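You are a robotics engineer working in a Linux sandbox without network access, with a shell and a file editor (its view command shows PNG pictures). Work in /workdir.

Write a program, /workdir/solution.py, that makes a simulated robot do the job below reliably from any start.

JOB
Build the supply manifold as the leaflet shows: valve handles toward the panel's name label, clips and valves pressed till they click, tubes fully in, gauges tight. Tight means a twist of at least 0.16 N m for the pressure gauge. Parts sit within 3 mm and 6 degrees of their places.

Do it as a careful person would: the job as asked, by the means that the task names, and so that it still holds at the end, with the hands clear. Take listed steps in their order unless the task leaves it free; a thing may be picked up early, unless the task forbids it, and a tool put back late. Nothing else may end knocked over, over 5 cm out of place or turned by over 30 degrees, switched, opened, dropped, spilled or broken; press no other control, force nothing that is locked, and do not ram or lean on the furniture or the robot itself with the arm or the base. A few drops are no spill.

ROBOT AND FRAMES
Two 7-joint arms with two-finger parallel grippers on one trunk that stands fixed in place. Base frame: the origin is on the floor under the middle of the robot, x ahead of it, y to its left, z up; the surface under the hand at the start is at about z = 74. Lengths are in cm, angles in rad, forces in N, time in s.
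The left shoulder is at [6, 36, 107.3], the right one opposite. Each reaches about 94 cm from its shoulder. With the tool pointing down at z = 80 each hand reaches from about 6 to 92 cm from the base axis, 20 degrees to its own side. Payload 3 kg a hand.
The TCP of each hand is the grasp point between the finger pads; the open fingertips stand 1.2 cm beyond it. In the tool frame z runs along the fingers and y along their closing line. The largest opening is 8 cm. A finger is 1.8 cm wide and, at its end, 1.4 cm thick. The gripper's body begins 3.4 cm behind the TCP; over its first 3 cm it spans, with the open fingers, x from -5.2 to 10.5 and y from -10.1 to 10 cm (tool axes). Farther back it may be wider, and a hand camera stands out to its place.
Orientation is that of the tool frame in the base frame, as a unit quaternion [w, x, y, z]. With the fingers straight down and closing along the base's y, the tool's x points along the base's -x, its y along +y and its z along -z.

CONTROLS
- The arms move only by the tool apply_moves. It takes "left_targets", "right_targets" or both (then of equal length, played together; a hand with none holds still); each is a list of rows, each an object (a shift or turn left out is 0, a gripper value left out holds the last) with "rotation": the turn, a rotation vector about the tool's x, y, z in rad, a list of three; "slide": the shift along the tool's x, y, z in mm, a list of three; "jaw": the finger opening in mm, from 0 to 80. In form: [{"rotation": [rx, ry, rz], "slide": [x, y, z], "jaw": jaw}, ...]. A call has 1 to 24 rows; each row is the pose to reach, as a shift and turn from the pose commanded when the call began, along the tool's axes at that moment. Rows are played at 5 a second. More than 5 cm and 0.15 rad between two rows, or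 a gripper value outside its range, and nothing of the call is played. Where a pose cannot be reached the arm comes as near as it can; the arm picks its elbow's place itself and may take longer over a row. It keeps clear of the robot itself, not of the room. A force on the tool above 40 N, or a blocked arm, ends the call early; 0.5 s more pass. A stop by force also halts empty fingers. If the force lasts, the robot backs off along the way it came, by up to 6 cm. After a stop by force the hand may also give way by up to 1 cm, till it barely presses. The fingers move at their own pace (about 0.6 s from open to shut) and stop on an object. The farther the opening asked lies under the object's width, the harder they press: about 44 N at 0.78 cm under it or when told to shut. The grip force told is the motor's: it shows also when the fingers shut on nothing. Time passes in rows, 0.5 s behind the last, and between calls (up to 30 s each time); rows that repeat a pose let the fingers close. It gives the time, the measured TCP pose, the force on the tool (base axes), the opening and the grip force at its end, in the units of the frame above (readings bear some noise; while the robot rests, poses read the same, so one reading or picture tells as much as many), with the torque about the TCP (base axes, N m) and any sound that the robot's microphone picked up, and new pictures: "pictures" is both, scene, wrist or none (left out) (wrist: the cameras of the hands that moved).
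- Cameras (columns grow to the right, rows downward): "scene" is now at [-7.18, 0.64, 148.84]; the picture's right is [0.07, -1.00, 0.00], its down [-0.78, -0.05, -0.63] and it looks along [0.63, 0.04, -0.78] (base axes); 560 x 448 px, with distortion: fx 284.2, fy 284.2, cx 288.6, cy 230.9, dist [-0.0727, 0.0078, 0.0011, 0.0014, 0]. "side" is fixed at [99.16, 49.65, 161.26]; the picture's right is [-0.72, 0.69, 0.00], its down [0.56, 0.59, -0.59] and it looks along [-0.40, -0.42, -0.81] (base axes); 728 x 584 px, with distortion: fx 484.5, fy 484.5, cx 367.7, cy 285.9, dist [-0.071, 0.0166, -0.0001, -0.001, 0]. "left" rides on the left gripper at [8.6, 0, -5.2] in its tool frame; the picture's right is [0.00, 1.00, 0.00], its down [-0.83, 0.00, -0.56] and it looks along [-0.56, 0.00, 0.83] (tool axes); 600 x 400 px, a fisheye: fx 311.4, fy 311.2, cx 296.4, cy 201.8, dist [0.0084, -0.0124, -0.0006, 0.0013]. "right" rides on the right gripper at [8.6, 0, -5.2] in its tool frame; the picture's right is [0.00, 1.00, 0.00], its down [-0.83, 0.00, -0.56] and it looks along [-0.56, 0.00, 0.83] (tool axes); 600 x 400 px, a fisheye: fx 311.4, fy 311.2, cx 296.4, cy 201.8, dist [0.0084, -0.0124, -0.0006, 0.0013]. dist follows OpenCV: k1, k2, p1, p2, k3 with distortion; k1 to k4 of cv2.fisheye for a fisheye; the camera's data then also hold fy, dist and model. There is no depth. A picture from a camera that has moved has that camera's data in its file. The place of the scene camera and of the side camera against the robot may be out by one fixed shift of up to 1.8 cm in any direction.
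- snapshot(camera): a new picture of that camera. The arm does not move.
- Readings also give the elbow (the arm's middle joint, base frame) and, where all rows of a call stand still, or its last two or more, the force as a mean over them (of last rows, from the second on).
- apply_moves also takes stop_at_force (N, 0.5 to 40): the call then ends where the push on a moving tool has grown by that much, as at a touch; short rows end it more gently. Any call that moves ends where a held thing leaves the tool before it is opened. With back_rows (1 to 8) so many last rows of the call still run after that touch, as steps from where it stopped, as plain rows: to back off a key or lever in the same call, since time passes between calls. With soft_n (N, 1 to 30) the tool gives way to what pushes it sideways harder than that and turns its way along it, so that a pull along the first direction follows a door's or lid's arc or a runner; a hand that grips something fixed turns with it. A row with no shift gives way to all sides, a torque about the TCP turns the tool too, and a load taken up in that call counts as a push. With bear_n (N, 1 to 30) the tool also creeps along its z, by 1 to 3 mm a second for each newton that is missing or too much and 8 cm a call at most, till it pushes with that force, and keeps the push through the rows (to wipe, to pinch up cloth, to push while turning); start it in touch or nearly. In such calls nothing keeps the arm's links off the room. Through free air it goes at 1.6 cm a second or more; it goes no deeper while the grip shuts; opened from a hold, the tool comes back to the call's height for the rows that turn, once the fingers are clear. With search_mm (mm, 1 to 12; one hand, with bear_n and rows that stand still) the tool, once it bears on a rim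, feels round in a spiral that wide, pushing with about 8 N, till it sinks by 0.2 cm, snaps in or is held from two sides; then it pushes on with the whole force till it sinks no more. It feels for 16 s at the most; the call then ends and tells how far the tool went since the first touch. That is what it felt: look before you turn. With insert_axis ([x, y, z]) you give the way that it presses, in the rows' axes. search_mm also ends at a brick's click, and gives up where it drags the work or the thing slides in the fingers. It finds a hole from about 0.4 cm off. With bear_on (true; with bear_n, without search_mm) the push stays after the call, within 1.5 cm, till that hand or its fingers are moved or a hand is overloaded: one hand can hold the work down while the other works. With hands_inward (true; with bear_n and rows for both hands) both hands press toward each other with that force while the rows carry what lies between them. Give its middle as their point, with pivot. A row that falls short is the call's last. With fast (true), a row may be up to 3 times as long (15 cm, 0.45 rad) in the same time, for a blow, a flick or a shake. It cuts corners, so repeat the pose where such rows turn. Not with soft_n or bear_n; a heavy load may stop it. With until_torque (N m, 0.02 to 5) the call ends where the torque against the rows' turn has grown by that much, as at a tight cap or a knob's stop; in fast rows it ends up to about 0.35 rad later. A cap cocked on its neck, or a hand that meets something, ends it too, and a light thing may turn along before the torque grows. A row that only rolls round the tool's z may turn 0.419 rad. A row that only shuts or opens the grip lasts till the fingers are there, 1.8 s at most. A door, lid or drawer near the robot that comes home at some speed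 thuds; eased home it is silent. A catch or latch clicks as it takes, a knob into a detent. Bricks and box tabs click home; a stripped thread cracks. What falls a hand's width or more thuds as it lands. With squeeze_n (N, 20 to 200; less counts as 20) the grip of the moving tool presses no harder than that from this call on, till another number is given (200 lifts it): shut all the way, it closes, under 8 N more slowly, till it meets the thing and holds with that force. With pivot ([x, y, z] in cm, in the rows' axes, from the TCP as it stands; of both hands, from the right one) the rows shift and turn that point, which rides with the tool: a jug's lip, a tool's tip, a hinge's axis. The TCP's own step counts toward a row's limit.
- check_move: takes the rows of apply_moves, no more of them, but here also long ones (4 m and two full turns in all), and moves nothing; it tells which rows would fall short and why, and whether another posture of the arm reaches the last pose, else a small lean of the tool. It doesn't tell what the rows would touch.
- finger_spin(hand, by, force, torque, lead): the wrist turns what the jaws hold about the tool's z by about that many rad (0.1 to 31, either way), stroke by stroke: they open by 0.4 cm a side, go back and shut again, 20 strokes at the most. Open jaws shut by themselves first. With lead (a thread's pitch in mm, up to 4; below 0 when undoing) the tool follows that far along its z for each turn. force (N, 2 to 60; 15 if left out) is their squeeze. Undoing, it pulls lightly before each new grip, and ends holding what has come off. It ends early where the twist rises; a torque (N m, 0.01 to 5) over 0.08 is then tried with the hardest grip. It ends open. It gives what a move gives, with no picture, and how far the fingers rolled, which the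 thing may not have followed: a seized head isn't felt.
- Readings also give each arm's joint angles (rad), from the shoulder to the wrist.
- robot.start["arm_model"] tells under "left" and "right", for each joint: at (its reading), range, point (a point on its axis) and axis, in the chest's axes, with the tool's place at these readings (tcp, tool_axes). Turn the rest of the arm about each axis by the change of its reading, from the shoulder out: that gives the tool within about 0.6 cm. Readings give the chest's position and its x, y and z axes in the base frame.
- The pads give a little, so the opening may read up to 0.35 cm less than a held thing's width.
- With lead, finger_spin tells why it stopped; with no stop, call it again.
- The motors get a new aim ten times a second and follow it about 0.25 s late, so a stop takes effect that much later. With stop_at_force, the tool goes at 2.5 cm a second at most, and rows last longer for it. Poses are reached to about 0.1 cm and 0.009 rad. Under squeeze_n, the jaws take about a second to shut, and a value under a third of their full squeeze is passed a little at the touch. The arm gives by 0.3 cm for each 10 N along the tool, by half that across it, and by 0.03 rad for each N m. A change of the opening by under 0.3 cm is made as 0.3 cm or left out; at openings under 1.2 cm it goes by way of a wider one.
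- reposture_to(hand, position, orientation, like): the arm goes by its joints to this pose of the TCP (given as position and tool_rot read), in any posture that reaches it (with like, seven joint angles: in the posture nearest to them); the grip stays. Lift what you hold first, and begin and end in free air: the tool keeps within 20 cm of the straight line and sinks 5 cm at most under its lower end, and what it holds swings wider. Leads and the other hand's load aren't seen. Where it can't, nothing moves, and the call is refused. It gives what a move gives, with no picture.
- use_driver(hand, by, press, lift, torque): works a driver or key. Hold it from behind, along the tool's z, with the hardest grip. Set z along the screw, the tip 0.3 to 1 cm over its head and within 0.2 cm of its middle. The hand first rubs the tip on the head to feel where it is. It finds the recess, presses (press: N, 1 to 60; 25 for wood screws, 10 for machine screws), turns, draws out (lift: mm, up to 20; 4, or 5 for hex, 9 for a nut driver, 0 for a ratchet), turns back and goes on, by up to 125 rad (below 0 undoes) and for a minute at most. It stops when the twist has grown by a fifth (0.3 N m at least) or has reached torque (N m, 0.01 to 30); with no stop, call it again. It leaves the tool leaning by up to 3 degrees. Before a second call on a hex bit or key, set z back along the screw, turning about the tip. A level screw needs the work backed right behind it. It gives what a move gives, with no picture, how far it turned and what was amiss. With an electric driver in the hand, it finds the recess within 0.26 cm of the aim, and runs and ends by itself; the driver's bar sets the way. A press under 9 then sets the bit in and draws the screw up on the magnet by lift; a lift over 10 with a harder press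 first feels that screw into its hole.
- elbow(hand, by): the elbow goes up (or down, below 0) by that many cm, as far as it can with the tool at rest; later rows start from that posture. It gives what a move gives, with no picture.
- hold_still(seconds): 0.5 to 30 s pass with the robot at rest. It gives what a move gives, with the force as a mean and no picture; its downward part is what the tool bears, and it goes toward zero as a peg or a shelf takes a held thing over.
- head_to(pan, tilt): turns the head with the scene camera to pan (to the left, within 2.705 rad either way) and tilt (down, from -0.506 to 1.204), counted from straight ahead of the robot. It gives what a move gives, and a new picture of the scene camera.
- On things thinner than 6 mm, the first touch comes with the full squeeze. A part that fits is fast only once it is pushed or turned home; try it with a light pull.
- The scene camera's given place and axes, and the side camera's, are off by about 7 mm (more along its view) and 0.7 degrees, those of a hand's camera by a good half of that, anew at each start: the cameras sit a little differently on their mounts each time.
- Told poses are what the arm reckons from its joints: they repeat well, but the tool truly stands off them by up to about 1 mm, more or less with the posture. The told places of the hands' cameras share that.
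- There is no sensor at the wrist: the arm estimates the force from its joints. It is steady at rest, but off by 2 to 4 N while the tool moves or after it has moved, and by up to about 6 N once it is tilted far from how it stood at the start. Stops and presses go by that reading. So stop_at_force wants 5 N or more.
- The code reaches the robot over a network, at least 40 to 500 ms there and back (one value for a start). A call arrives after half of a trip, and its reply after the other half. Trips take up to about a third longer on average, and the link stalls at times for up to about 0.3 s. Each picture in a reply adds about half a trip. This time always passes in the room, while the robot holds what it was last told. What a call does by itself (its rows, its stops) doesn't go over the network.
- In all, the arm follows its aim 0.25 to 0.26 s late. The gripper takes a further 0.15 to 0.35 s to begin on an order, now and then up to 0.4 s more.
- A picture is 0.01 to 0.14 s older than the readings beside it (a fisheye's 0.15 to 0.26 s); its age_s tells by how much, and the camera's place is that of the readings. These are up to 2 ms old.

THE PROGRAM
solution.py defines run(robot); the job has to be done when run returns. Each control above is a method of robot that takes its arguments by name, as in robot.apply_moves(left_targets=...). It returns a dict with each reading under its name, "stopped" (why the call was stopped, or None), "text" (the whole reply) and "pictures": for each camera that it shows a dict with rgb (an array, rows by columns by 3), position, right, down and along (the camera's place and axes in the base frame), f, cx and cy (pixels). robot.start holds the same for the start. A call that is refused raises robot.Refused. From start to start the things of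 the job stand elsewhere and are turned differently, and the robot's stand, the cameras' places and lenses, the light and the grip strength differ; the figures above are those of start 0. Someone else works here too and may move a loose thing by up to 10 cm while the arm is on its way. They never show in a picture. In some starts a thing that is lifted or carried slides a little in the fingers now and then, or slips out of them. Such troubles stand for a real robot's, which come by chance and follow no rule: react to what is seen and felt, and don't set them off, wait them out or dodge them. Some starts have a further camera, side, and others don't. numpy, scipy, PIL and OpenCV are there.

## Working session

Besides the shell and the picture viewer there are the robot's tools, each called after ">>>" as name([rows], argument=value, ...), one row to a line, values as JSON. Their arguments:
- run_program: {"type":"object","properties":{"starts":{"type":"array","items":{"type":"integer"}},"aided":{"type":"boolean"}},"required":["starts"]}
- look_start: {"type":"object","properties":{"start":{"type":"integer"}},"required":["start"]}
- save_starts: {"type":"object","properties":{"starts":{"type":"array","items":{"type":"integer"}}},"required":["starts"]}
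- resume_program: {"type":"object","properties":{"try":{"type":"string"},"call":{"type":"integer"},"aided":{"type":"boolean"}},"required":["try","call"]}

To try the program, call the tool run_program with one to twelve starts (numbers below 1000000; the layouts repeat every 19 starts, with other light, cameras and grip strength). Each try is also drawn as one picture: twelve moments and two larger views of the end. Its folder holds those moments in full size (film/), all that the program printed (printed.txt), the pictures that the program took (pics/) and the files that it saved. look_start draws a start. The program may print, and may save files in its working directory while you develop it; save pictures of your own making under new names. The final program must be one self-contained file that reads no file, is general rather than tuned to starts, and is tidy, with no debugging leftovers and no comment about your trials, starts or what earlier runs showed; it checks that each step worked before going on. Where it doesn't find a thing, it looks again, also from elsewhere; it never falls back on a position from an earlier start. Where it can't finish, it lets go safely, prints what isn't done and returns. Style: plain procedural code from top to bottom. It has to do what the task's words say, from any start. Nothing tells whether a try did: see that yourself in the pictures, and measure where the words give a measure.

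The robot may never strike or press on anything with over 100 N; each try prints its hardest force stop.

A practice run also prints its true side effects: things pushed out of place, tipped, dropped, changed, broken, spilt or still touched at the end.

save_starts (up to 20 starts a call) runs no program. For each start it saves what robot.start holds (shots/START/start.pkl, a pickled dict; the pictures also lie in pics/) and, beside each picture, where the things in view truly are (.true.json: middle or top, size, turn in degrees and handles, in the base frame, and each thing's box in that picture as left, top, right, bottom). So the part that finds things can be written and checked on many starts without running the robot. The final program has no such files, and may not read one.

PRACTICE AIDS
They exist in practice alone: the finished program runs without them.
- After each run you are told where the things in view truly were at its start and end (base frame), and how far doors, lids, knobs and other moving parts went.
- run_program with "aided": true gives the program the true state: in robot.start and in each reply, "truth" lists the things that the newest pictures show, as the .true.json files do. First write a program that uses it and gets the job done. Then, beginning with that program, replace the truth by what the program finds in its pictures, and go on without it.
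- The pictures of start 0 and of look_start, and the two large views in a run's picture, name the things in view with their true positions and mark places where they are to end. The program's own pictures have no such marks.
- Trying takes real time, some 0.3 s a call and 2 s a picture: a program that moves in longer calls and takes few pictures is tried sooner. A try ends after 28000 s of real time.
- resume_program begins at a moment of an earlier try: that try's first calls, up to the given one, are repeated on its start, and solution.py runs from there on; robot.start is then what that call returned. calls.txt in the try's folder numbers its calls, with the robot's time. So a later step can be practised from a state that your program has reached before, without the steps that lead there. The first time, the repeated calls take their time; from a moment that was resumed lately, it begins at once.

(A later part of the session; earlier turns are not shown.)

```bash
cd /workdir && cat src/i_work.py
```

```text
# ---------------------------------------------------------------- picking up, handing over, setting down

def holder():
    return next(iter(state.holds), None)


def slack_opening(width):
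    return min(width + 2 * SLACK, 8.0)


def shut_on(arm, thing, width):
    """Closes the fingers on a part, and checks by their opening that they have it."""
    set_jaws(arm, 0)
    set_jaws(arm, 0)
    if not width - 0.45 < opening(arm) < width + 0.3:
        raise failure(arm, tool_pose(arm), f"the {arm} fingers did not close on the {thing.kind} as they should")


def take_hold(arm, thing, grasp, width):
    state.holds = {arm: SimpleNamespace(thing=thing, grasp=grasp, width=width, correction=np.eye(4), doubtful=False, tries=0)}
    thing.pose = tool_pose(arm) @ inverse(grasp)


def withdraw(arm, width, distance=5.0):
    """Opens the fingers and draws them straight back."""
    cramped = arm in state.holds and finger_room(obstacles(), tool_pose(arm)[None], np.array([width + 2 * SLACK]))[0] == 0
    state.holds.pop(arm, None)
    set_jaws(arm, width + SLACK if cramped else slack_opening(width))
    for reach in (distance, distance / 2):
        if follow(arm, joints(arm), (tool_pose(arm) @ shift(z=-np.linspace(0, reach, 5)))[None])[1][0] > 0:
            return glide(arm, tool_pose(arm) @ shift(z=-reach), 1.0)


def pick(plan):
    arm, thing, jaw = plan.arm, plan.thing, slack_opening(plan.width)
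    above = thing.pose @ plan.grasp @ shift(z=-4)
    for lookout in (moved(above, 10 * Z), moved(above, 6 * Z)):
        if posture(arm, lookout[None])[1][0] > 0.05:
            travel(arm, lookout, jaw)
            check_surroundings([look(arm)], thing)
            break
    travel(arm, thing.pose @ plan.grasp @ shift(z=-4), jaw)
    check_surroundings([look(arm)], thing)
    try:
        glide(arm, thing.pose @ plan.grasp @ shift(z=-np.array([3.0, 0.0])), 0.5, stop_at_force=9)
        shut_on(arm, thing, plan.width)
        take_hold(arm, thing, plan.grasp, plan.width)
        glide(arm, moved(tool_pose(arm), 4 * Z), 0.6, stop_at_force=14 + 2 * WEIGHT[thing.kind])
    except Setback:
        forget([thing])
        withdraw(arm, plan.width)
        raise
    fit_held(arm, [look(arm)])


def hand_over(giver, way):
    taker, hold = OTHER[giver], state.holds[giver]
    thing = hold.thing
    travel(giver, way.meeting @ hold.grasp)
    travel(taker, thing.pose @ way.grasp @ shift(z=-STAND_OFF), slack_opening(way.width))
    glide(taker, thing.pose @ way.grasp @ shift(z=-5), 1.0)
    try:
        fit_held(giver, [look(giver), look(taker)])
        if hands_apart(hold.grasp, hold.width, way.grasp, way.width) < 1.1:
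            raise Setback(f"the {thing.kind} has shifted in the fingers")
        glide(taker, thing.pose @ way.grasp @ shift(z=-np.array([3.5, 0.0])), 0.5, stop_at_force=9)
        shut_on(taker, thing, way.width)
    except Setback:
        withdraw(taker, way.width, STAND_OFF)
        raise
    take_hold(taker, thing, way.grasp, way.width)
    withdraw(giver, hold.width, STAND_OFF)
    fit_held(taker, [look(taker)])
    retire(giver)


def best_twin(arm, goal):
    """The cost of bringing the held part to the goal as it is gripped, and the goal's twin for which that holds."""
    hold = state.holds[arm]
    goals = goal @ SYMMETRIES[hold.thing.kind]
    costs = hand_costs(goals @ hold.grasp, np.full(len(goals), hold.width - SLACK), obstacles(), steepest=1.0)[arm]
    return costs.min(), SYMMETRIES[hold.thing.kind][costs.argmin()]


def bring_within_grasp(goal, mounting, change_hands):
    """Hands the held part over if its grasp does not suit the goal, and has the goal's nearest twin stand for it."""
    for _ in range(2):
        arm = holder()
        hold = state.holds[arm]
        cost, twin = best_twin(arm, goal)
        if np.isfinite(cost) and not change_hands:
            hold.thing.pose, hold.grasp = hold.thing.pose @ inverse(twin), twin @ hold.grasp
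            return arm
        way = plan_handover(hold.thing.kind, arm, hold.grasp[None], np.array([hold.width]), np.zeros(1),
                            wishes_for(hold.thing, goal, mounting)[OTHER[arm]])
        if way is None and not np.isfinite(cost):
            break
        if way:
            hand_over(arm, way)
        change_hands = False
    raise Setback(f"the {hold.thing.kind} is not gripped in a way that suits its place")


def set_down(arm, goal):
    hold = state.holds[arm]
    travel(arm, moved(goal @ hold.grasp, 4 * Z))
    fit_held(arm, [look(arm)])
    glide(arm, moved(goal @ hold.grasp, 1.0 * Z), 0.8)
    play(arm, paced(np.array([tool_pose(arm), *[moved(goal @ hold.grasp, -0.05 * Z)] * 2]), 0.25), stop_at_force=7)
    withdraw(arm, hold.width, 4.0)
    forget(astray([look(arm)], [hold.thing], [hold.thing]))


def get_rid_of_load():
    """Sets the held part down at any free place, in any way that its grasp allows."""
    arm = holder()
    hold = state.holds[arm]
    rests = [lying_turn(hold.thing, hold.thing.pose), lying_turn(hold.thing, DOWN @ inverse(hold.grasp)), np.eye(4)]
    poses, costs = parking_poses(hold.thing, rests)
    poses, costs = poses[:6000:3], costs[:6000:3]
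    costs = costs + hand_costs(poses @ hold.grasp, np.full(len(poses), hold.width), obstacles(), steepest=1.1)[arm]
    if not np.isfinite(costs).any():
        raise Setback(f"there is no place to set the {hold.thing.kind} down")
    set_down(arm, poses[costs.argmin()])


# ---------------------------------------------------------------- mounting

# How high over its seat a part first meets it, and how high it may be stopped once it has found the way in.
ENTRY = {"header": 3.9, "clip": 1.0, "gauge": 1.05, "valve": 1.8, "tube": 1.9}
ENTERED = {"header": 0.45, "clip": 0.55, "gauge": 0.8, "valve": 0.9, "tube": 0.9}
CLICKING = ("clip", "valve")
FULL_PUSH, TUBE_PUSH, GIVE = 32.0, 24.0, np.array([0.015, 0.015, 0.045])


def leaflet_steps():
    """The leaflet's steps in their order: each part, what it goes on, and its place on that and on the panel."""
    def step(kind, colour, on, *position):
        offset = shift(*position)
        return SimpleNamespace(kind=kind, colour=colour, on=on, offset=offset, home=on.home @ offset, part=None)
    panel = SimpleNamespace(part=state.panel, home=np.eye(4))
    headers = [step("header", colour, panel, 0, row, 4.28) for colour, row in ROW.items()]
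    steps = headers + [step("clip", None, panel, end * SADDLE, row, 6.33) for row in ROW.values() for end in (-1, 1)]
    steps += [step("gauge", None, header, NIPPLE, 0, 3.92) for header in headers]
    for header in headers:
        valves = [step("valve", header.colour, header, along, 0, 5.0) for along in STUBS[::-1]]
        steps += valves + [step("tube", header.colour, valve, 0, 0, 4.7) for valve in valves]
    return steps


def seat_of(step):
    """Where a step's part belongs: upright, and square to the panel."""
    return pose((step.on.part.pose @ step.offset)[:3, 3], state.panel.pose[:3, :3])


def height_over_seat(thing, step):
    return thing.pose[2, 3] - seat_of(step)[2, 3]


def fit_seat(step, views):
    if not fit_panel(views, 0.3):
        state.lost.append(state.panel)
        raise Setback("the panel is no longer where it was")
    if step.on.part.mounted:
        astray(views, [step.on.part], [step.on.part])


def line_up(arm, step):
    """Brings the held part right over its seat, by sight of both."""
    hold = state.holds[arm]
    travel(arm, moved(seat_of(step) @ hold.grasp, (ENTRY[step.kind] + max(3, 0.6 * hold.thing.size)) * Z))
    for attempt in range(5):
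        views = [look(arm)]
        fit_seat(step, views)
        fit_held(arm, views)
        if attempt < 3 and hold.doubtful or attempt == 0 and hold.tries > 1:
            views += side_views(arm)
            fit_seat(step, views)
            fit_held(arm, views)
        aim = moved(seat_of(step), (ENTRY[step.kind] + 0.5) * Z)
        distance, angle = gap(hold.thing.pose, aim)
        if distance < 0.08 and angle * hold.thing.size < 0.1:
            break
        glide(arm, aim @ hold.grasp, 0.5, stop_at_force=9)


def nudge(arm, offset):
    """Shifts the pose that the hand is told to hold, along the base's axes; tells whether that was stopped."""
    return bool(play(arm, [moved(tool_pose(arm), offset)] * 2)["stopped"])


def press(arm, free, lowest, full=FULL_PUSH):
    """Pushes down step by step, with the sideways load kept off, till it clicks, bears in full or gets too low.

    `free` is the hand's force reading in the air.
    """
    clicks, borne = state.clicks, 0
    for _ in range(12):
        push = force(arm) - free
        borne += push[2] > full - 3
        if state.clicks > clicks or borne > 1 or tool_pose(arm)[2, 3] < lowest:
            break
        borne += 2 * nudge(arm, (push - min(push[2] + 8, full) * Z) * GIVE)


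def ease_off(arm, free):
    """Takes the push off the hand."""
    pressed = tool_pose(arm)[2, 3]
    for _ in range(4):
        if norm(force(arm) - free) > 4.5 and tool_pose(arm)[2, 3] < pressed + 0.08:
            nudge(arm, (force(arm) - free) * GIVE * 0.8)


def push_in(arm, step):
    """Lowers the held part onto its seat, feels for the way in if it catches, and presses it home."""
    hold, free, clicks = state.holds[arm], force(arm), state.clicks
    thing = hold.thing
    seated = moved(tool_pose(arm), -height_over_seat(thing, step) * Z)
    play(arm, paced(np.array([tool_pose(arm), moved(seated, -0.1 * Z)]), 0.3), stop_at_force=8)
    if height_over_seat(thing, step) > ENTERED[step.kind]:
        play(arm, [tool_pose(arm)] * 15, bear_n=10, search_mm=4, insert_axis=(-tool_pose(arm)[2, :3]).tolist())
    if step.kind in REVERSIBLE and height_over_seat(thing, step) < ENTERED[step.kind] and state.clicks == clicks:
        press(arm, free, seated[2, 3] - 0.5, FULL_PUSH if step.kind in CLICKING else TUBE_PUSH)
    lowest = tool_pose(arm)[2, 3]
    ease_off(arm, free)
    slid = shift(z=max(-0.1 - height_over_seat(thing, step), 0))
    thing.pose, hold.grasp = thing.pose @ slid, inverse(slid) @ hold.grasp
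    fit_held(arm, [look(arm)])
    if state.clicks == clicks and height_over_seat(thing, step) + lowest - tool_pose(arm)[2, 3] > ENTERED[step.kind] + 0.05:
        raise failure(arm, tool_pose(arm), f"the {step.kind} did not go in")


def push_from_above(arm, thing):
    """Presses on the top of a part with the shut fingers."""
    top = thing.pose[:3, 3] + Z * np.abs(thing.points[:, 2]).max()
    tools = combinations(shift(*top), ROUND, turn(Y, np.array([0, 0.25, -0.25])), DOWN, shift(z=-1.2))
    costs = hand_costs(tools, np.full(len(tools), 0.1), obstacles([thing]))[arm] + 0.1 * gap(tool_pose(arm), tools)[1]
    if np.isfinite(costs.min()):
        touch = tools[costs.argmin()]
        travel(arm, moved(touch, 3 * Z), 0)
        free = force(arm)
        play(arm, paced(np.array([tool_pose(arm), moved(touch, -0.6 * Z)]), 0.25), stop_at_force=8)
        press(arm, free, touch[2, 3] - 1.5)
        ease_off(arm, free)
        glide(arm, moved(tool_pose(arm), 4 * Z), 1.0)


def tighten(arm):
    """Lets go of the gauge, takes the hand onto its axis and spins it tight; tells whether it got tight."""
    hold = state.holds.pop(arm)
    socket = place(hold.thing.pose, [-1.9 * Z])[0]
    set_jaws(arm, hold.width + 1.4)
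    glide(arm, frame(socket + 3.3 * Z, -Z, tool_pose(arm)[:3, 0]), 0.3, stop_at_force=9)
    for _ in range(8):
        if command("finger_spin", hand=arm, by=31, force=15, torque=0.3, lead=1.5)["stopped"]:
            break
    return bool(state.reply["stopped"]) and opening(arm) > hold.width


def sits_on_seat(thing, step, views):
    """Fits a part that was let go at its seat; tells whether it is there."""
    fit_panel(views, 0.3)
    loosely = prior(thing, thing.pose, thing.pose, [0.1, 0.1, 0.3, 0.02, 0.02, 0.05])
    thing.support, thing.border = support(refine(views, [thing], neighbours(thing), (14, 10, 7, 5, 4, 3), [loosely]))
    distance, angle = gap(seat_of(step) @ SYMMETRIES[thing.kind], thing.pose)
    return thing.support > 0.3 and distance.min() < 0.35 and (angle.min() < 0.09 or thing.kind in ("tube", "gauge"))


def mount(arm, step):
    hold, clicks = state.holds[arm], state.clicks
    thing = hold.thing
    if step.kind == "gauge":
        retire(OTHER[arm])
    try:
        line_up(arm, step)
        push_in(arm, step)
    except Setback:
        if state.clicks == clicks:
            glide(arm, moved(tool_pose(arm), 3 * Z), 0.6)
            raise
    tight = step.kind == "gauge" and tighten(arm)
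    withdraw(arm, hold.width)
    if step.kind == "gauge":
        thing.pose = seat_of(step)
    seated = sits_on_seat(thing, step, [look(arm)])
    if state.clicks == clicks and not seated:
        seated = sits_on_seat(thing, step, look_round(thing.pose[:3, 3]))
    entered = thing.support > LIKELY and gap(seat_of(step), thing.pose)[0] < ENTERED[step.kind]
    if state.clicks == clicks and entered and (step.kind in CLICKING or step.kind == "tube" and not seated):
        push_from_above(arm, thing)
        seated = entered if step.kind in CLICKING else sits_on_seat(thing, step, look_round(thing.pose[:3, 3]))
    if state.clicks > clicks or seated and (tight or step.kind in ("header", "tube")):
        thing.pose, thing.home, thing.mounted, step.part = seat_of(step), step.home, True, thing
    elif seated and step.kind in CLICKING:
        thing.pose, thing.top_known = thing.pose @ FLIP, True
        raise Setback(f"the {step.kind} does not click, so it has to be turned over")
    else:
        if thing.support < SURE:
            forget([thing])
        raise Setback(f"the {step.kind} does not sit as it should")


# ---------------------------------------------------------------- the job

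def recover(step):
    """After a setback: notes a part that has left the fingers, and finds what is lost."""
    for arm, hold in list(state.holds.items()):
        set_jaws(arm, 0)
        if opening(arm) < hold.width - 0.6:
            state.holds.pop(arm)
            forget([hold.thing])
    if state.lost:
        search([new_thing(step.kind, step.colour, seat_of(step))])


def in_the_way(step):
    """The loose parts that lie on the panel at or near a step's seat, the nearest first."""
    seat = place(seat_of(step), shape_of(step.kind, step.colour)["points"])[:, :2]
    found = [(cdist(seat, place(thing.pose, thing.points)[:, :2]).min(), thing) for thing in loose_parts()
             if thing.pose[2, 3] > TABLE + PANEL + 0.4 and height_map(loose_parts())[cells_of(thing.pose[:3, 3])] > TABLE + 1.5]
    return [thing for distance, thing in sorted(found, key=lambda entry: entry[0]) if distance < 3]


def next_pick(step):
    """The plan for the next pick: what lies in the way comes first."""
    candidates = [thing for thing in loose_parts() if (thing.kind, thing.colour) == (step.kind, step.colour)]
    for valve in candidates:
        if valve.kind == "valve" and not valve.top_known and abs(valve.pose[2, 2]) < 0.6:
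            tell_ends(valve)
    for thing in in_the_way(step):
        if among(thing, candidates):
            plan = plan_step([thing], seat_of(step))
        else:
            plan = plan_parking(thing, access(thing, thing.pose))
        if np.isfinite(plan.cost):
            return plan
    plan = plan_step(candidates, seat_of(step)) if candidates else None
    if plan is None or not np.isfinite(plan.cost):
        forget(candidates)
        search([new_thing(step.kind, step.colour, seat_of(step))])
        raise Setback(f"found no {step.kind} that can be taken")
    return plan


def advance(step):
    """One pick toward a step: its part is mounted, or a part is set down where it helps."""
    if state.holds:
        hold, goal, mounting, change_hands = state.holds[holder()], seat_of(step), True, False
        if (hold.thing.kind, hold.thing.colour) != (step.kind, step.colour) or hold.tries > 1 or not state.mounting:
            return get_rid_of_load()
    else:
        plan = next_pick(step)
        state.mounting = plan.mounting
        pick(plan)
        goal, mounting, change_hands = plan.goal, plan.mounting, bool(plan.way)
    state.holds[holder()].tries += 1
    arm = bring_within_grasp(goal, mounting, change_hands)
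    if mounting:
        mount(arm, step)
    else:
        set_down(arm, goal)


def accomplish(step):
    for _ in range(14):
        try:
            recover(step)
            advance(step)
        except Setback as setback:
            print("Setback:", setback)
        if step.part:
            return True
    return False


def inspect():
    """Looks the work over; a step whose part is not in its place counts as undone."""
    done = [step for step in state.steps if step.part]
    views = look_round(state.panel.pose[:3, 3] + 7 * Z, 32)
    fit_panel(views, 0.3)
    gone = astray(views, [step.part for step in done])
    for step in done:
        if among(step.part, gone) and not sits_on_seat(step.part, step, look_round(step.part.pose[:3, 3])):
            step.part.mounted = False
            forget([step.part])
            step.part = None


def begin(robot):
    state.robot, state.reply, state.clicks = robot, robot.start, 0
    state.model = {arm: read_arm_model(arm) for arm in ARMS}
    state.mount = {camera: np.eye(4) for camera in (*ARMS, "scene")}
    state.gain, state.holds, state.things, state.lost, state.pegs, state.failed, state.steps = {}, {}, [], [], [], [], []
    state.ground, state.left, state.back = np.full(CELLS, UNSEEN, np.float32), np.inf, np.inf
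    state.ground[cells_of(np.array([64.0, 0]))[0]:] = 103


def prepare():
    """Clears the head's view and surveys the table, more than once if need be."""
    for _ in range(3):
        try:
            for arm in ARMS:
                glide(arm, moved(tool_pose(arm), Z * max(0, 108 - tool_pose(arm)[2, 3])), 4.0, 8)
            for arm in ARMS:
                retire(arm)
            survey()
            state.steps = leaflet_steps()
            return
        except Setback as setback:
            print("Setback:", setback)


def work():
    """Takes the leaflet's steps in their order, and once more those that the inspection finds undone."""
    for _ in range(2):
        if not state.steps or all(step.part for step in state.steps):
            return
        if not all(step.part or accomplish(step) for step in state.steps):
            return
        try:
            inspect()
        except Setback as setback:
            print("Setback:", setback)


def finish():
    """Sets down what is still held, takes the hands clear and tells what is not done."""
    for _ in range(4):
        try:
            if state.holds:
                get_rid_of_load()
        except Setback as setback:
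            print("Setback:", setback)
    for arm in ARMS:
        retire(arm)
    undone = [" ".join(filter(None, (step.colour, step.kind))) for step in state.steps if not step.part]
    if not state.steps:
        print("Nothing is done: the panel and the leaflet were not found.")
    else:
        print("Not mounted: " + ", ".join(undone) if undone else "The manifold is built.")


def run(robot):
    begin(robot)
    prepare()
    work()
    finish()
```

```bash
cd /workdir && cat src/d_move.py src/b_kin.py
```

```text
# ---------------------------------------------------------------- free space

CELL, CORNER, CELLS = 0.2, np.array([10.0, -90.0]), (600, 900)
MARGINS, WALL = (0.1, 0.3, 0.6, 1.0, 2.0), 200


def cells_of(points):
    return tuple(np.clip((points[..., axis] - CORNER[axis]) / CELL, 0, CELLS[axis] - 1).astype(int) for axis in (0, 1))


def disc(radius):
    span = np.arange(-math.ceil(radius), math.ceil(radius) + 1)
    return (np.hypot(span[:, None], span) <= radius + 0.01).astype(np.uint8)


def height_map(without=()):
    """The height of everything known to stand on the table."""
    heights = state.ground.copy()
    for thing in standing():
        if not among(thing, without):
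            points = place(thing.pose, thing.dense)
            np.maximum.at(heights, cells_of(points), points[:, 2].astype(np.float32))
    return heights


def obstacles(without=()):
    """Height maps, widened by each of the margins."""
    heights = height_map(without)
    return [cv2.dilate(heights, disc(margin / CELL)) for margin in MARGINS]


def room_around(maps, poses, points, above=1.0):
    """The widest margin that the points keep at each pose; `above` scales its upright part."""
    room = np.zeros(len(poses))
    for first in range(0, len(poses), 500):
        part = np.float32(poses[first:first + 500, :3])
        there = (part[..., :3] @ np.float32(points).T + part[..., 3:]).swapaxes(1, 2)
        rows, columns = cells_of(there)
        cells, alive = rows * CELLS[1] + columns, np.arange(len(there))
        for margin, heights in zip(MARGINS, maps):
            alive = alive[(there[alive, :, 2] - heights.take(cells[alive])).min(1) > above * margin + 0.05]
            room[first + alive] = margin
    return room


# Balls that cover an arm: the joint that each hangs on, its radius, and its offsets along the joints' axes.
LINKS = [(0, 6.5, {1: -6}), (0, 6.5, {1: 6}), (0, 6.5, {2: 12}), (0, 6.5, {2: 22}), (3, 6.5, {3: -6}), (3, 6.5, {3: 6}),
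         (5, 6.5, {4: -32}), (5, 6.5, {4: -24}), (5, 5, {4: -17, 5: 6}), (5, 4.5, {4: -9, 5: 8}), (5, 6, {5: 7}),
         (5, 5.5, {}), (6, 5, {6: -15}), (6, 5, {6: -7})]
LINK_JOINTS, LINK_RADII = (np.array([link[column] for link in LINKS]) for column in (0, 1))
LINK_OFFSETS = np.array([[offsets.get(joint, 0) for joint in range(7)] for _, _, offsets in LINKS])
HAND_BALLS = np.array([(0, -6, -7), (0, 6, -7), (6, 0, -6), (0, 0, -2), (0, 4, -14), (0, 0, -21)])
UNDERSIDE = unit([(*around[:2, 0], -slope) for slope in (0.2, 1.2) for around in ROUND[::3]] + [-Z])


def link_balls(arm, angles):
    """Centres of the balls along an arm; the arms are each other's mirror image."""
    _, jacobian, centres = forward(arm, angles)
    return centres[:, LINK_JOINTS] - SIDE[arm] * LINK_OFFSETS @ np.swapaxes(jacobian[:, 3:], 1, 2)


def links_room(maps, arm, angles):
    """How far an arm's links keep from the walls and above what is on the table."""
    balls = link_balls(arm, angles)
    walls = ((state.back, state.left) - balls[..., :2]).min(2) - LINK_RADII
    points = balls[:, 6:, None] + (LINK_RADII[6:, None, None] + 1) * UNDERSIDE
    heights = maps[-1][cells_of(points)]
    return np.minimum(walls.min(1) - 3, (points[..., 2] - heights * (heights < WALL)).min((1, 2)) - 2)


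def arms_apart(arm, angles, other_angles):
    """The distance between the arms, and between each arm and the other's hand."""
    own, other = (np.concatenate([link_balls(which, at), place(forward(which, at)[0], HAND_BALLS)], 1)
                  for which, at in ((arm, angles), (OTHER[arm], other_angles)))
    radii = np.append(LINK_RADII, [5.5] * len(HAND_BALLS))
    gaps = norm(own[:, :, None] - other[:, None]) - radii[:, None] - radii
    gaps[:, len(LINKS):, len(LINKS):] = np.inf
    return gaps.min((1, 2))


# ---------------------------------------------------------------- moving

def tool_pose(arm):
    w, x, y, z = state.reply[f"{arm}_tool_rot"]
    return pose(state.reply[f"{arm}_position"], Rotation.from_quat([x, y, z, w]).as_matrix())


def joints(arm):
    return np.array(state.reply[f"{arm}_joint angles"])


def opening(arm):
    return state.reply[f"{arm}_opening"]


def force(arm):
    return np.array(state.reply[f"{arm}_wrist_force"])


def command(control, **arguments):
    try:
        state.reply = getattr(state.robot, control)(**arguments)
    except state.robot.Refused as refusal:
        raise Setback(f"{control} was refused: {refusal}")
    state.clicks += "snap" in state.reply["text"]
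    for arm, hold in state.holds.items():
        hold.thing.pose = tool_pose(arm) @ inverse(hold.grasp)
    return state.reply


def rows_for(arm, path, jaw=None):
    steps = inverse(tool_pose(arm)) @ path
    grip = {} if jaw is None else {"jaw": float(np.clip(jaw * 10, 0, 80))}
    return [{"rotation": rotation.tolist(), "slide": (step[:3, 3] * 10).tolist(), **grip}
            for step, rotation in zip(steps, turn_vector(steps))]


def play(arm, path, jaw=None, **options):
    return command("apply_moves", **{f"{arm}_targets": rows_for(arm, np.asarray(path), jaw)}, **options)


def paced(corners, pace):
    """Poses through the corners, at most `pace` cm apart and with a like limit on their turn."""
    distances, angles = gap(corners[:-1], corners[1:])
    marks = np.concatenate([[0], np.cumsum(np.maximum(distances / pace, angles / min(0.125, pace * 0.05)) + 1e-6)])
    path = []
    for mark in np.linspace(0, marks[-1], 1 + math.ceil(marks[-1]))[1:]:
        leg = min(np.searchsorted(marks, mark) - 1, len(corners) - 2)
        path.append(blend(corners[leg], corners[leg + 1], [(mark - marks[leg]) / (marks[leg + 1] - marks[leg])])[0])


def failure(arm, where, message):
    """The setback of a hand at a pose; such poses are shunned from now on."""
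    state.failed.append((arm, where))
    return Setback(message)


def ill_luck(arm, tools):
    """The cost of the failures that a hand has met with near each pose."""
    return sum(2.5 * (norm(tools[:, :2, 3] - where[:2, 3]) < 5) * (gap(where, tools)[1] < 0.5)
               for which, where in state.failed if which == arm)


def glide(arm, corners, pace=2.0, jaw=None, **options):
    """Moves through the given poses and checks that the tool got there."""
    path = paced(np.concatenate([tool_pose(arm)[None], np.reshape(corners, (-1, 4, 4))]), pace)
    for leg in np.array_split(path, math.ceil(len(path) / 20)):
        reply = play(arm, np.concatenate([leg, leg[-1:]]), jaw, **options)
        if not reply["stopped"] and norm(force(arm)) < 14 and 0.2 < gap(tool_pose(arm), leg[-1])[0] < 2:
            reply = play(arm, [leg[-1]] * 2, jaw, **options)
        distance, angle = gap(tool_pose(arm), leg[-1])
        if reply["stopped"] or distance > 0.6 or angle > 0.04:
            raise failure(arm, path[-1], f"the {arm} hand did not get to its aim ({reply['stopped'] or 'it fell short'})")


def set_jaws(arm, width, **options):
    play(arm, [tool_pose(arm)] * 5, width, **options)


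def carried_points(arm):
    """Points on a hand and on its load, which may swing in the fingers, the more so the longer its lever."""
    points = [PALM_POINTS[::3], surface(finger_shape(opening(arm)), 1.0)]
    if arm in state.holds:
        hold = state.holds[arm]
        sway = 0.1 + 0.012 * WEIGHT[hold.thing.kind] * norm(hold.grasp[:3, 3])
        points += list(place(turn(Y, sway * np.array([0, 1, -1])) @ inverse(hold.grasp), hold.thing.points[::3]))
    return np.concatenate(points)


def carried_solids(arm, tool):
    load = [placed(tool @ inverse(hold.grasp), hold.thing.solids) for which, hold in state.holds.items() if which == arm]
    return np.concatenate([hand_solids(tool, opening(arm), False)] + load)


def lines(arm, goal, goal_angles, winding=False):
    """Ways to the goal, the best first: up, across with the wrist's natural turn, and down."""
    start, angles = tool_pose(arm), joints(arm)
    shares = np.linspace(0, 1, 25)[:, None]
    turning = forward(arm, angles + shares * (goal_angles - angles))[0]
    turning[0], turning[-1] = start, goal
    inward = unit((state.model[arm].points[0] - (start[:3, 3] + goal[:3, 3]) / 2) * [1, 1, 0])
    shapes = [(height, height, *bulge * inward) for height in (0, 84, 88, 93, 98, 104, 111) for bulge in (0, 8, -10)]
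    if winding:
        shapes = np.random.default_rng(len(state.failed)).uniform((78, 78, -20, -20, 0), (112, 112, 20, 20, 15), (80, 5))
    paths = []
    for first, last, *bulge in shapes:
        ends = [np.append(end[:2, 3], max(end[2, 3], height)) for end, height in ((start, first), (goal, last))]
        across = pose(ends[0] + shares * (ends[1] - ends[0]) + np.sin(math.pi * shares) * bulge, turning[:, :3, :3])
        paths.append(np.concatenate([blend(start, across[0], LEG), across[1:-1], blend(across[-1], goal, LEG)]))
    paths = np.array(paths)
    trails, rooms = follow(arm, angles, paths)
    drifts = np.abs(trails[:, -1] - goal_angles).max(1)
    costs = gap(paths[:, :-1], paths[:, 1:])[0].sum(1) + 30 * np.maximum(drifts - 0.3, 0)
    usable = (rooms > 0.03) & (joint_room(arm, trails[:, -1]) > 0.05) & (drifts < (2 if winding else 0.9))
    return [SimpleNamespace(path=paths[index], trail=trails[index], by_joints=False)
            for index in np.argsort(costs, kind="stable") if usable[index]]


def swings(arm, goal, goal_angles):
    """Ways to the goal, the lowest first: up, or up and away from the shoulder; across by the joints; and down."""
    ends = []
    for tool, angles in ((tool_pose(arm), joints(arm)), (goal, goal_angles)):
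        outward = unit((tool[:3, 3] - state.model[arm].points[0]) * [1, 1, 0])
        rises = np.outer([0, 4, 8, 13, 19, 26], Z).tolist() + np.outer([8, 16], Z + 0.5 * outward).tolist()
        paths = moved(tool, np.array(rises)[:, None] * LEG[:, None])
        trails, rooms = follow(arm, angles, paths)
        ends.append([(rise[2], path, trail) for rise, path, trail, room in zip(rises, paths, trails, rooms)
                     if room > min(0.03, joint_room(arm, angles) - 0.01)])
    for (_, up, rising), (_, down, falling) in sorted(itertools.product(*ends), key=lambda pair: pair[0][0] + pair[1][0]):
        middle = np.linspace(rising[-1], falling[-1], 25)
        yield SimpleNamespace(path=np.concatenate([up, forward(arm, middle)[0], down[::-1]]),
                              trail=np.concatenate([rising, middle, falling[::-1]]), by_joints=True)


LEG, ALOFT = np.linspace(0, 1, 6), 134
ROUTES = (lines, swings, functools.partial(lines, winding=True))


def clear_of_other(arm, way, other_angles):
    """Whether an arm that goes this way keeps away from the other one, or at least comes no nearer."""
    apart = arms_apart(arm, way.trail, other_angles[None])
    other_hand = carried_solids(OTHER[arm], forward(OTHER[arm], other_angles[None])[0][0])
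    hands = distance_to(other_hand, place(way.path, carried_points(arm)[::3])).min(1)
    return apart.min() > min(4.0, apart[0] - 0.3) and hands.min() > min(3.0, hands[0] - 0.3)


def plan_travel(arm, goal, maps, routes=ROUTES, other_angles=None):
    """The first clear way to the goal, or None. The margin round the hand may shrink only right over the way's ends."""
    angles, room = posture(arm, goal[None])
    points = carried_points(arm)
    for way in (way for route in routes if room[0] > 0.03 for way in route(arm, goal, angles[0])):
        fine, links = paced(way.path, 1.2), links_room(maps, arm, way.trail)
        aside = np.min([norm(fine[:, :2, 3] - end[:2, 3]) + gap(fine, end)[1] * 10 for end in way.path[[0, -1]]], 0)
        if (links.min() > min(0, links[0] - 0.3) and (room_around(maps, fine, points) >= np.minimum(aside - 0.2, 2)).all()
                and clear_of_other(arm, way, joints(OTHER[arm]) if other_angles is None else other_angles)):
            return way
    return None


def swing(arm, angles):
    """Takes an arm to a posture by its joints, in short steps so that it keeps to the straight way there."""
    for like in np.linspace(joints(arm), angles, 1 + math.ceil(np.abs(angles - joints(arm)).max() / 0.6))[1:]:
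        tool = forward(arm, like[None])[0][0]
        x, y, z, w = Rotation.from_matrix(tool[:3, :3]).as_quat().tolist()
        reply = command("reposture_to", hand=arm, position=tool[:3, 3].tolist(), orientation=[w, x, y, z], like=like.tolist())
        if reply["stopped"]:
            raise failure(arm, tool, f"the {arm} arm was stopped ({reply['stopped']})")


def straighten_elbow(arm, maps):
    """Gives an arm whose elbow has drifted aside its upright posture again, where there is room for that."""
    here = tool_pose(arm)
    angles, room = posture(arm, here[None])
    trail = np.linspace(joints(arm), angles[0], 20)
    elbows = forward(arm, trail[[0, -1]])[2][:, 3]
    if room[0] > 0.03 and (np.abs(trail[-1] - trail[0]).max() > 0.35 or norm(elbows[1] - elbows[0]) > 5):
        way, links = SimpleNamespace(path=forward(arm, trail)[0], trail=trail), links_room(maps, arm, trail)
        if (room_around(maps, way.path, carried_points(arm)).min() >= 2 and gap(here, way.path)[0].max() < 8
                and links.min() > min(0, links[0] - 0.3) and clear_of_other(arm, way, joints(OTHER[arm]))):
            swing(arm, angles[0])


def go(arm, way, maps, jaw=None):
    pace = 3.0 if arm in state.holds else 4.0
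    if way.by_joints:
        glide(arm, way.path[len(LEG) - 1], pace)
        swing(arm, way.trail[-len(LEG)])
    glide(arm, way.path[-1] if way.by_joints else way.path, pace, jaw)
    straighten_elbow(arm, maps)


def rest_pose(arm, height=110):
    return shift(37, SIDE[arm] * 36, height) @ DOWN


def find_way(arm, goal, maps):
    """A clear way to the goal, or None; the other hand makes way for it if it holds nothing."""
    other = OTHER[arm]
    for routes in (ROUTES[:1], ROUTES[1:]):
        way = plan_travel(arm, goal, maps, routes)
        for aside in () if other in state.holds else (rest_pose(other), rest_pose(other, ALOFT)):
            if not way and plan_travel(arm, goal, maps, routes, posture(other, aside[None])[0][0]):
                retreat = plan_travel(other, aside, maps)
                if retreat:
                    go(other, retreat, maps)
                    way = plan_travel(arm, goal, maps, routes)
        if way:
            return way
    return None


def travel(arm, goal, jaw=None, detours=True):
    """Takes the hand through free air to the goal, by way of the open middle if need be."""
    maps = obstacles()
    straighten_elbow(arm, maps)
    way = find_way(arm, goal, maps)
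    detour = detours and not way and find_way(arm, shift(52, SIDE[arm] * 22, 102) @ DOWN, maps)
    if detour:
        go(arm, detour, maps)
        way = find_way(arm, goal, maps)
    if not way:
        raise failure(arm, goal, f"no clear way for the {arm} hand")
    go(arm, way, maps, jaw)


def retire(arm):
    """Takes a hand out of the way, as far as that can be done."""
    for aside in (rest_pose(arm), rest_pose(arm, ALOFT), moved(tool_pose(arm), 10 * Z)):
        try:
            return travel(arm, aside)
        except Setback as setback:
            print("Setback:", setback)
# ---------------------------------------------------------------- the arms' kinematics

def read_arm_model(arm):
    told = state.reply["arm_model"][arm]
    chest = pose(state.reply["chest position"], np.transpose(state.reply["chest axes"]))
    axes = unit(np.array(told["axis"]) @ chest[:3, :3].T)
    cross = np.array([np.cross(np.eye(3), axis) for axis in axes])
    tool = chest @ frame(told["tcp"], told["tool_axes"][2], told["tool_axes"][0])
    return SimpleNamespace(at=np.array(told["at"]), limits=np.array(told["range"]), axes=axes, cross=cross,
                           points=place(chest, told["point"]), tool=tool)


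def forward(arm, angles):
    """Tool poses, Jacobians and joint centres for a stack of joint angles."""
    model = state.model[arm]
    change = (angles - model.at)[..., None, None]
    turns = np.eye(3) + np.sin(change) * model.cross + (1 - np.cos(change)) * (model.cross @ model.cross)
    links = pose(model.points - (turns @ model.points[..., None])[..., 0], turns)
    for joint in range(1, 7):
        links[:, joint] = links[:, joint - 1] @ links[:, joint]
    axes = (links[..., :3, :3] @ model.axes[..., None])[..., 0]
    centres = (links[..., :3, :3] @ model.points[..., None])[..., 0] + links[..., :3, 3]
    tool = links[:, 6] @ model.tool
    jacobian = np.concatenate([np.cross(axes, tool[:, None, :3, 3] - centres) / 30, axes], -1)
    return tool, np.swapaxes(jacobian, 1, 2), centres


def track(arm, angles, goals, rounds, free=np.ones(7)):
    """Least joint motion toward the goals, as the arm makes it. Gives the angles and what is missed."""
    for done in range(rounds + 1):
        tool, jacobian, _ = forward(arm, angles)
        error = np.concatenate([(goals[:, :3, 3] - tool[:, :3, 3]) / 30, turn_vector(goals @ inverse(tool))], 1)
        if done == rounds:
            return angles, norm(error) * 30
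        jacobian = jacobian * free
        across = np.swapaxes(jacobian, 1, 2)
        step = (across @ np.linalg.solve(jacobian @ across + 2e-4 * np.eye(6), error[..., None]))[..., 0]
        angles = angles + step / np.maximum(1.0, np.abs(step).max(1, keepdims=True) / 0.5)


def joint_room(arm, angles):
    """How far the tightest joint is from its end; a stretched elbow counts as an end."""
    low, high = state.model[arm].limits.T
    return np.minimum(np.minimum(angles - low, high - angles).min(-1), angles[..., 3] - 0.62)


def posture(arm, goals):
    """Elbow-up joint angles for the goals, and their room to the joints' ends (below 0: out of reach)."""
    model = state.model[arm]
    ahead = goals[:, :3, 3] - 15 * goals[:, :3, 2] - model.points[0]
    angles = np.tile([0.0, 0.2, 0.0, 2.0, 0.0, 1.0, -0.8], (len(goals), 1))
    angles[:, 0] = np.arctan2(ahead[:, 1], ahead[:, 0]) * model.axes[0, 2]
    tool = forward(arm, angles)[0]
    swing = np.cross(tool[:, :3, 2], goals[:, :3, 2])
    swing = unit(swing) * np.arctan2(norm(swing), (tool[:, :3, 2] * goals[:, :3, 2]).sum(1))[:, None]
    roll = turn_vector(inverse(spin(swing) @ tool) @ goals)[:, 2]
    angles[:, 6] += roll * np.sign(model.axes[6] @ model.tool[:3, 2])
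    angles, missed = track(arm, angles, goals, 10, free=np.array([1, 1, 0, 1, 1, 1, 1.0]))
    middle = model.limits[6].mean()
    angles[:, 6] = (angles[:, 6] - middle + math.pi) % (2 * math.pi) - math.pi + middle
    return angles, np.where(missed < 0.05, joint_room(arm, angles), -1.0)


def follow(arm, start, paths):
    """Joint angles along a stack of tool paths, and each path's least room to the joints' ends."""
    angles = np.broadcast_to(start, (len(paths), 7))
    trail, room = [], np.full(len(paths), np.inf)
    for index in range(paths.shape[1]):
        angles, missed = track(arm, angles, paths[:, index], 2)
        room = np.minimum(room, np.where(missed < 0.3, joint_room(arm, angles), -1.0))
        trail.append(angles)
    return np.stack(trail, 1), room
```

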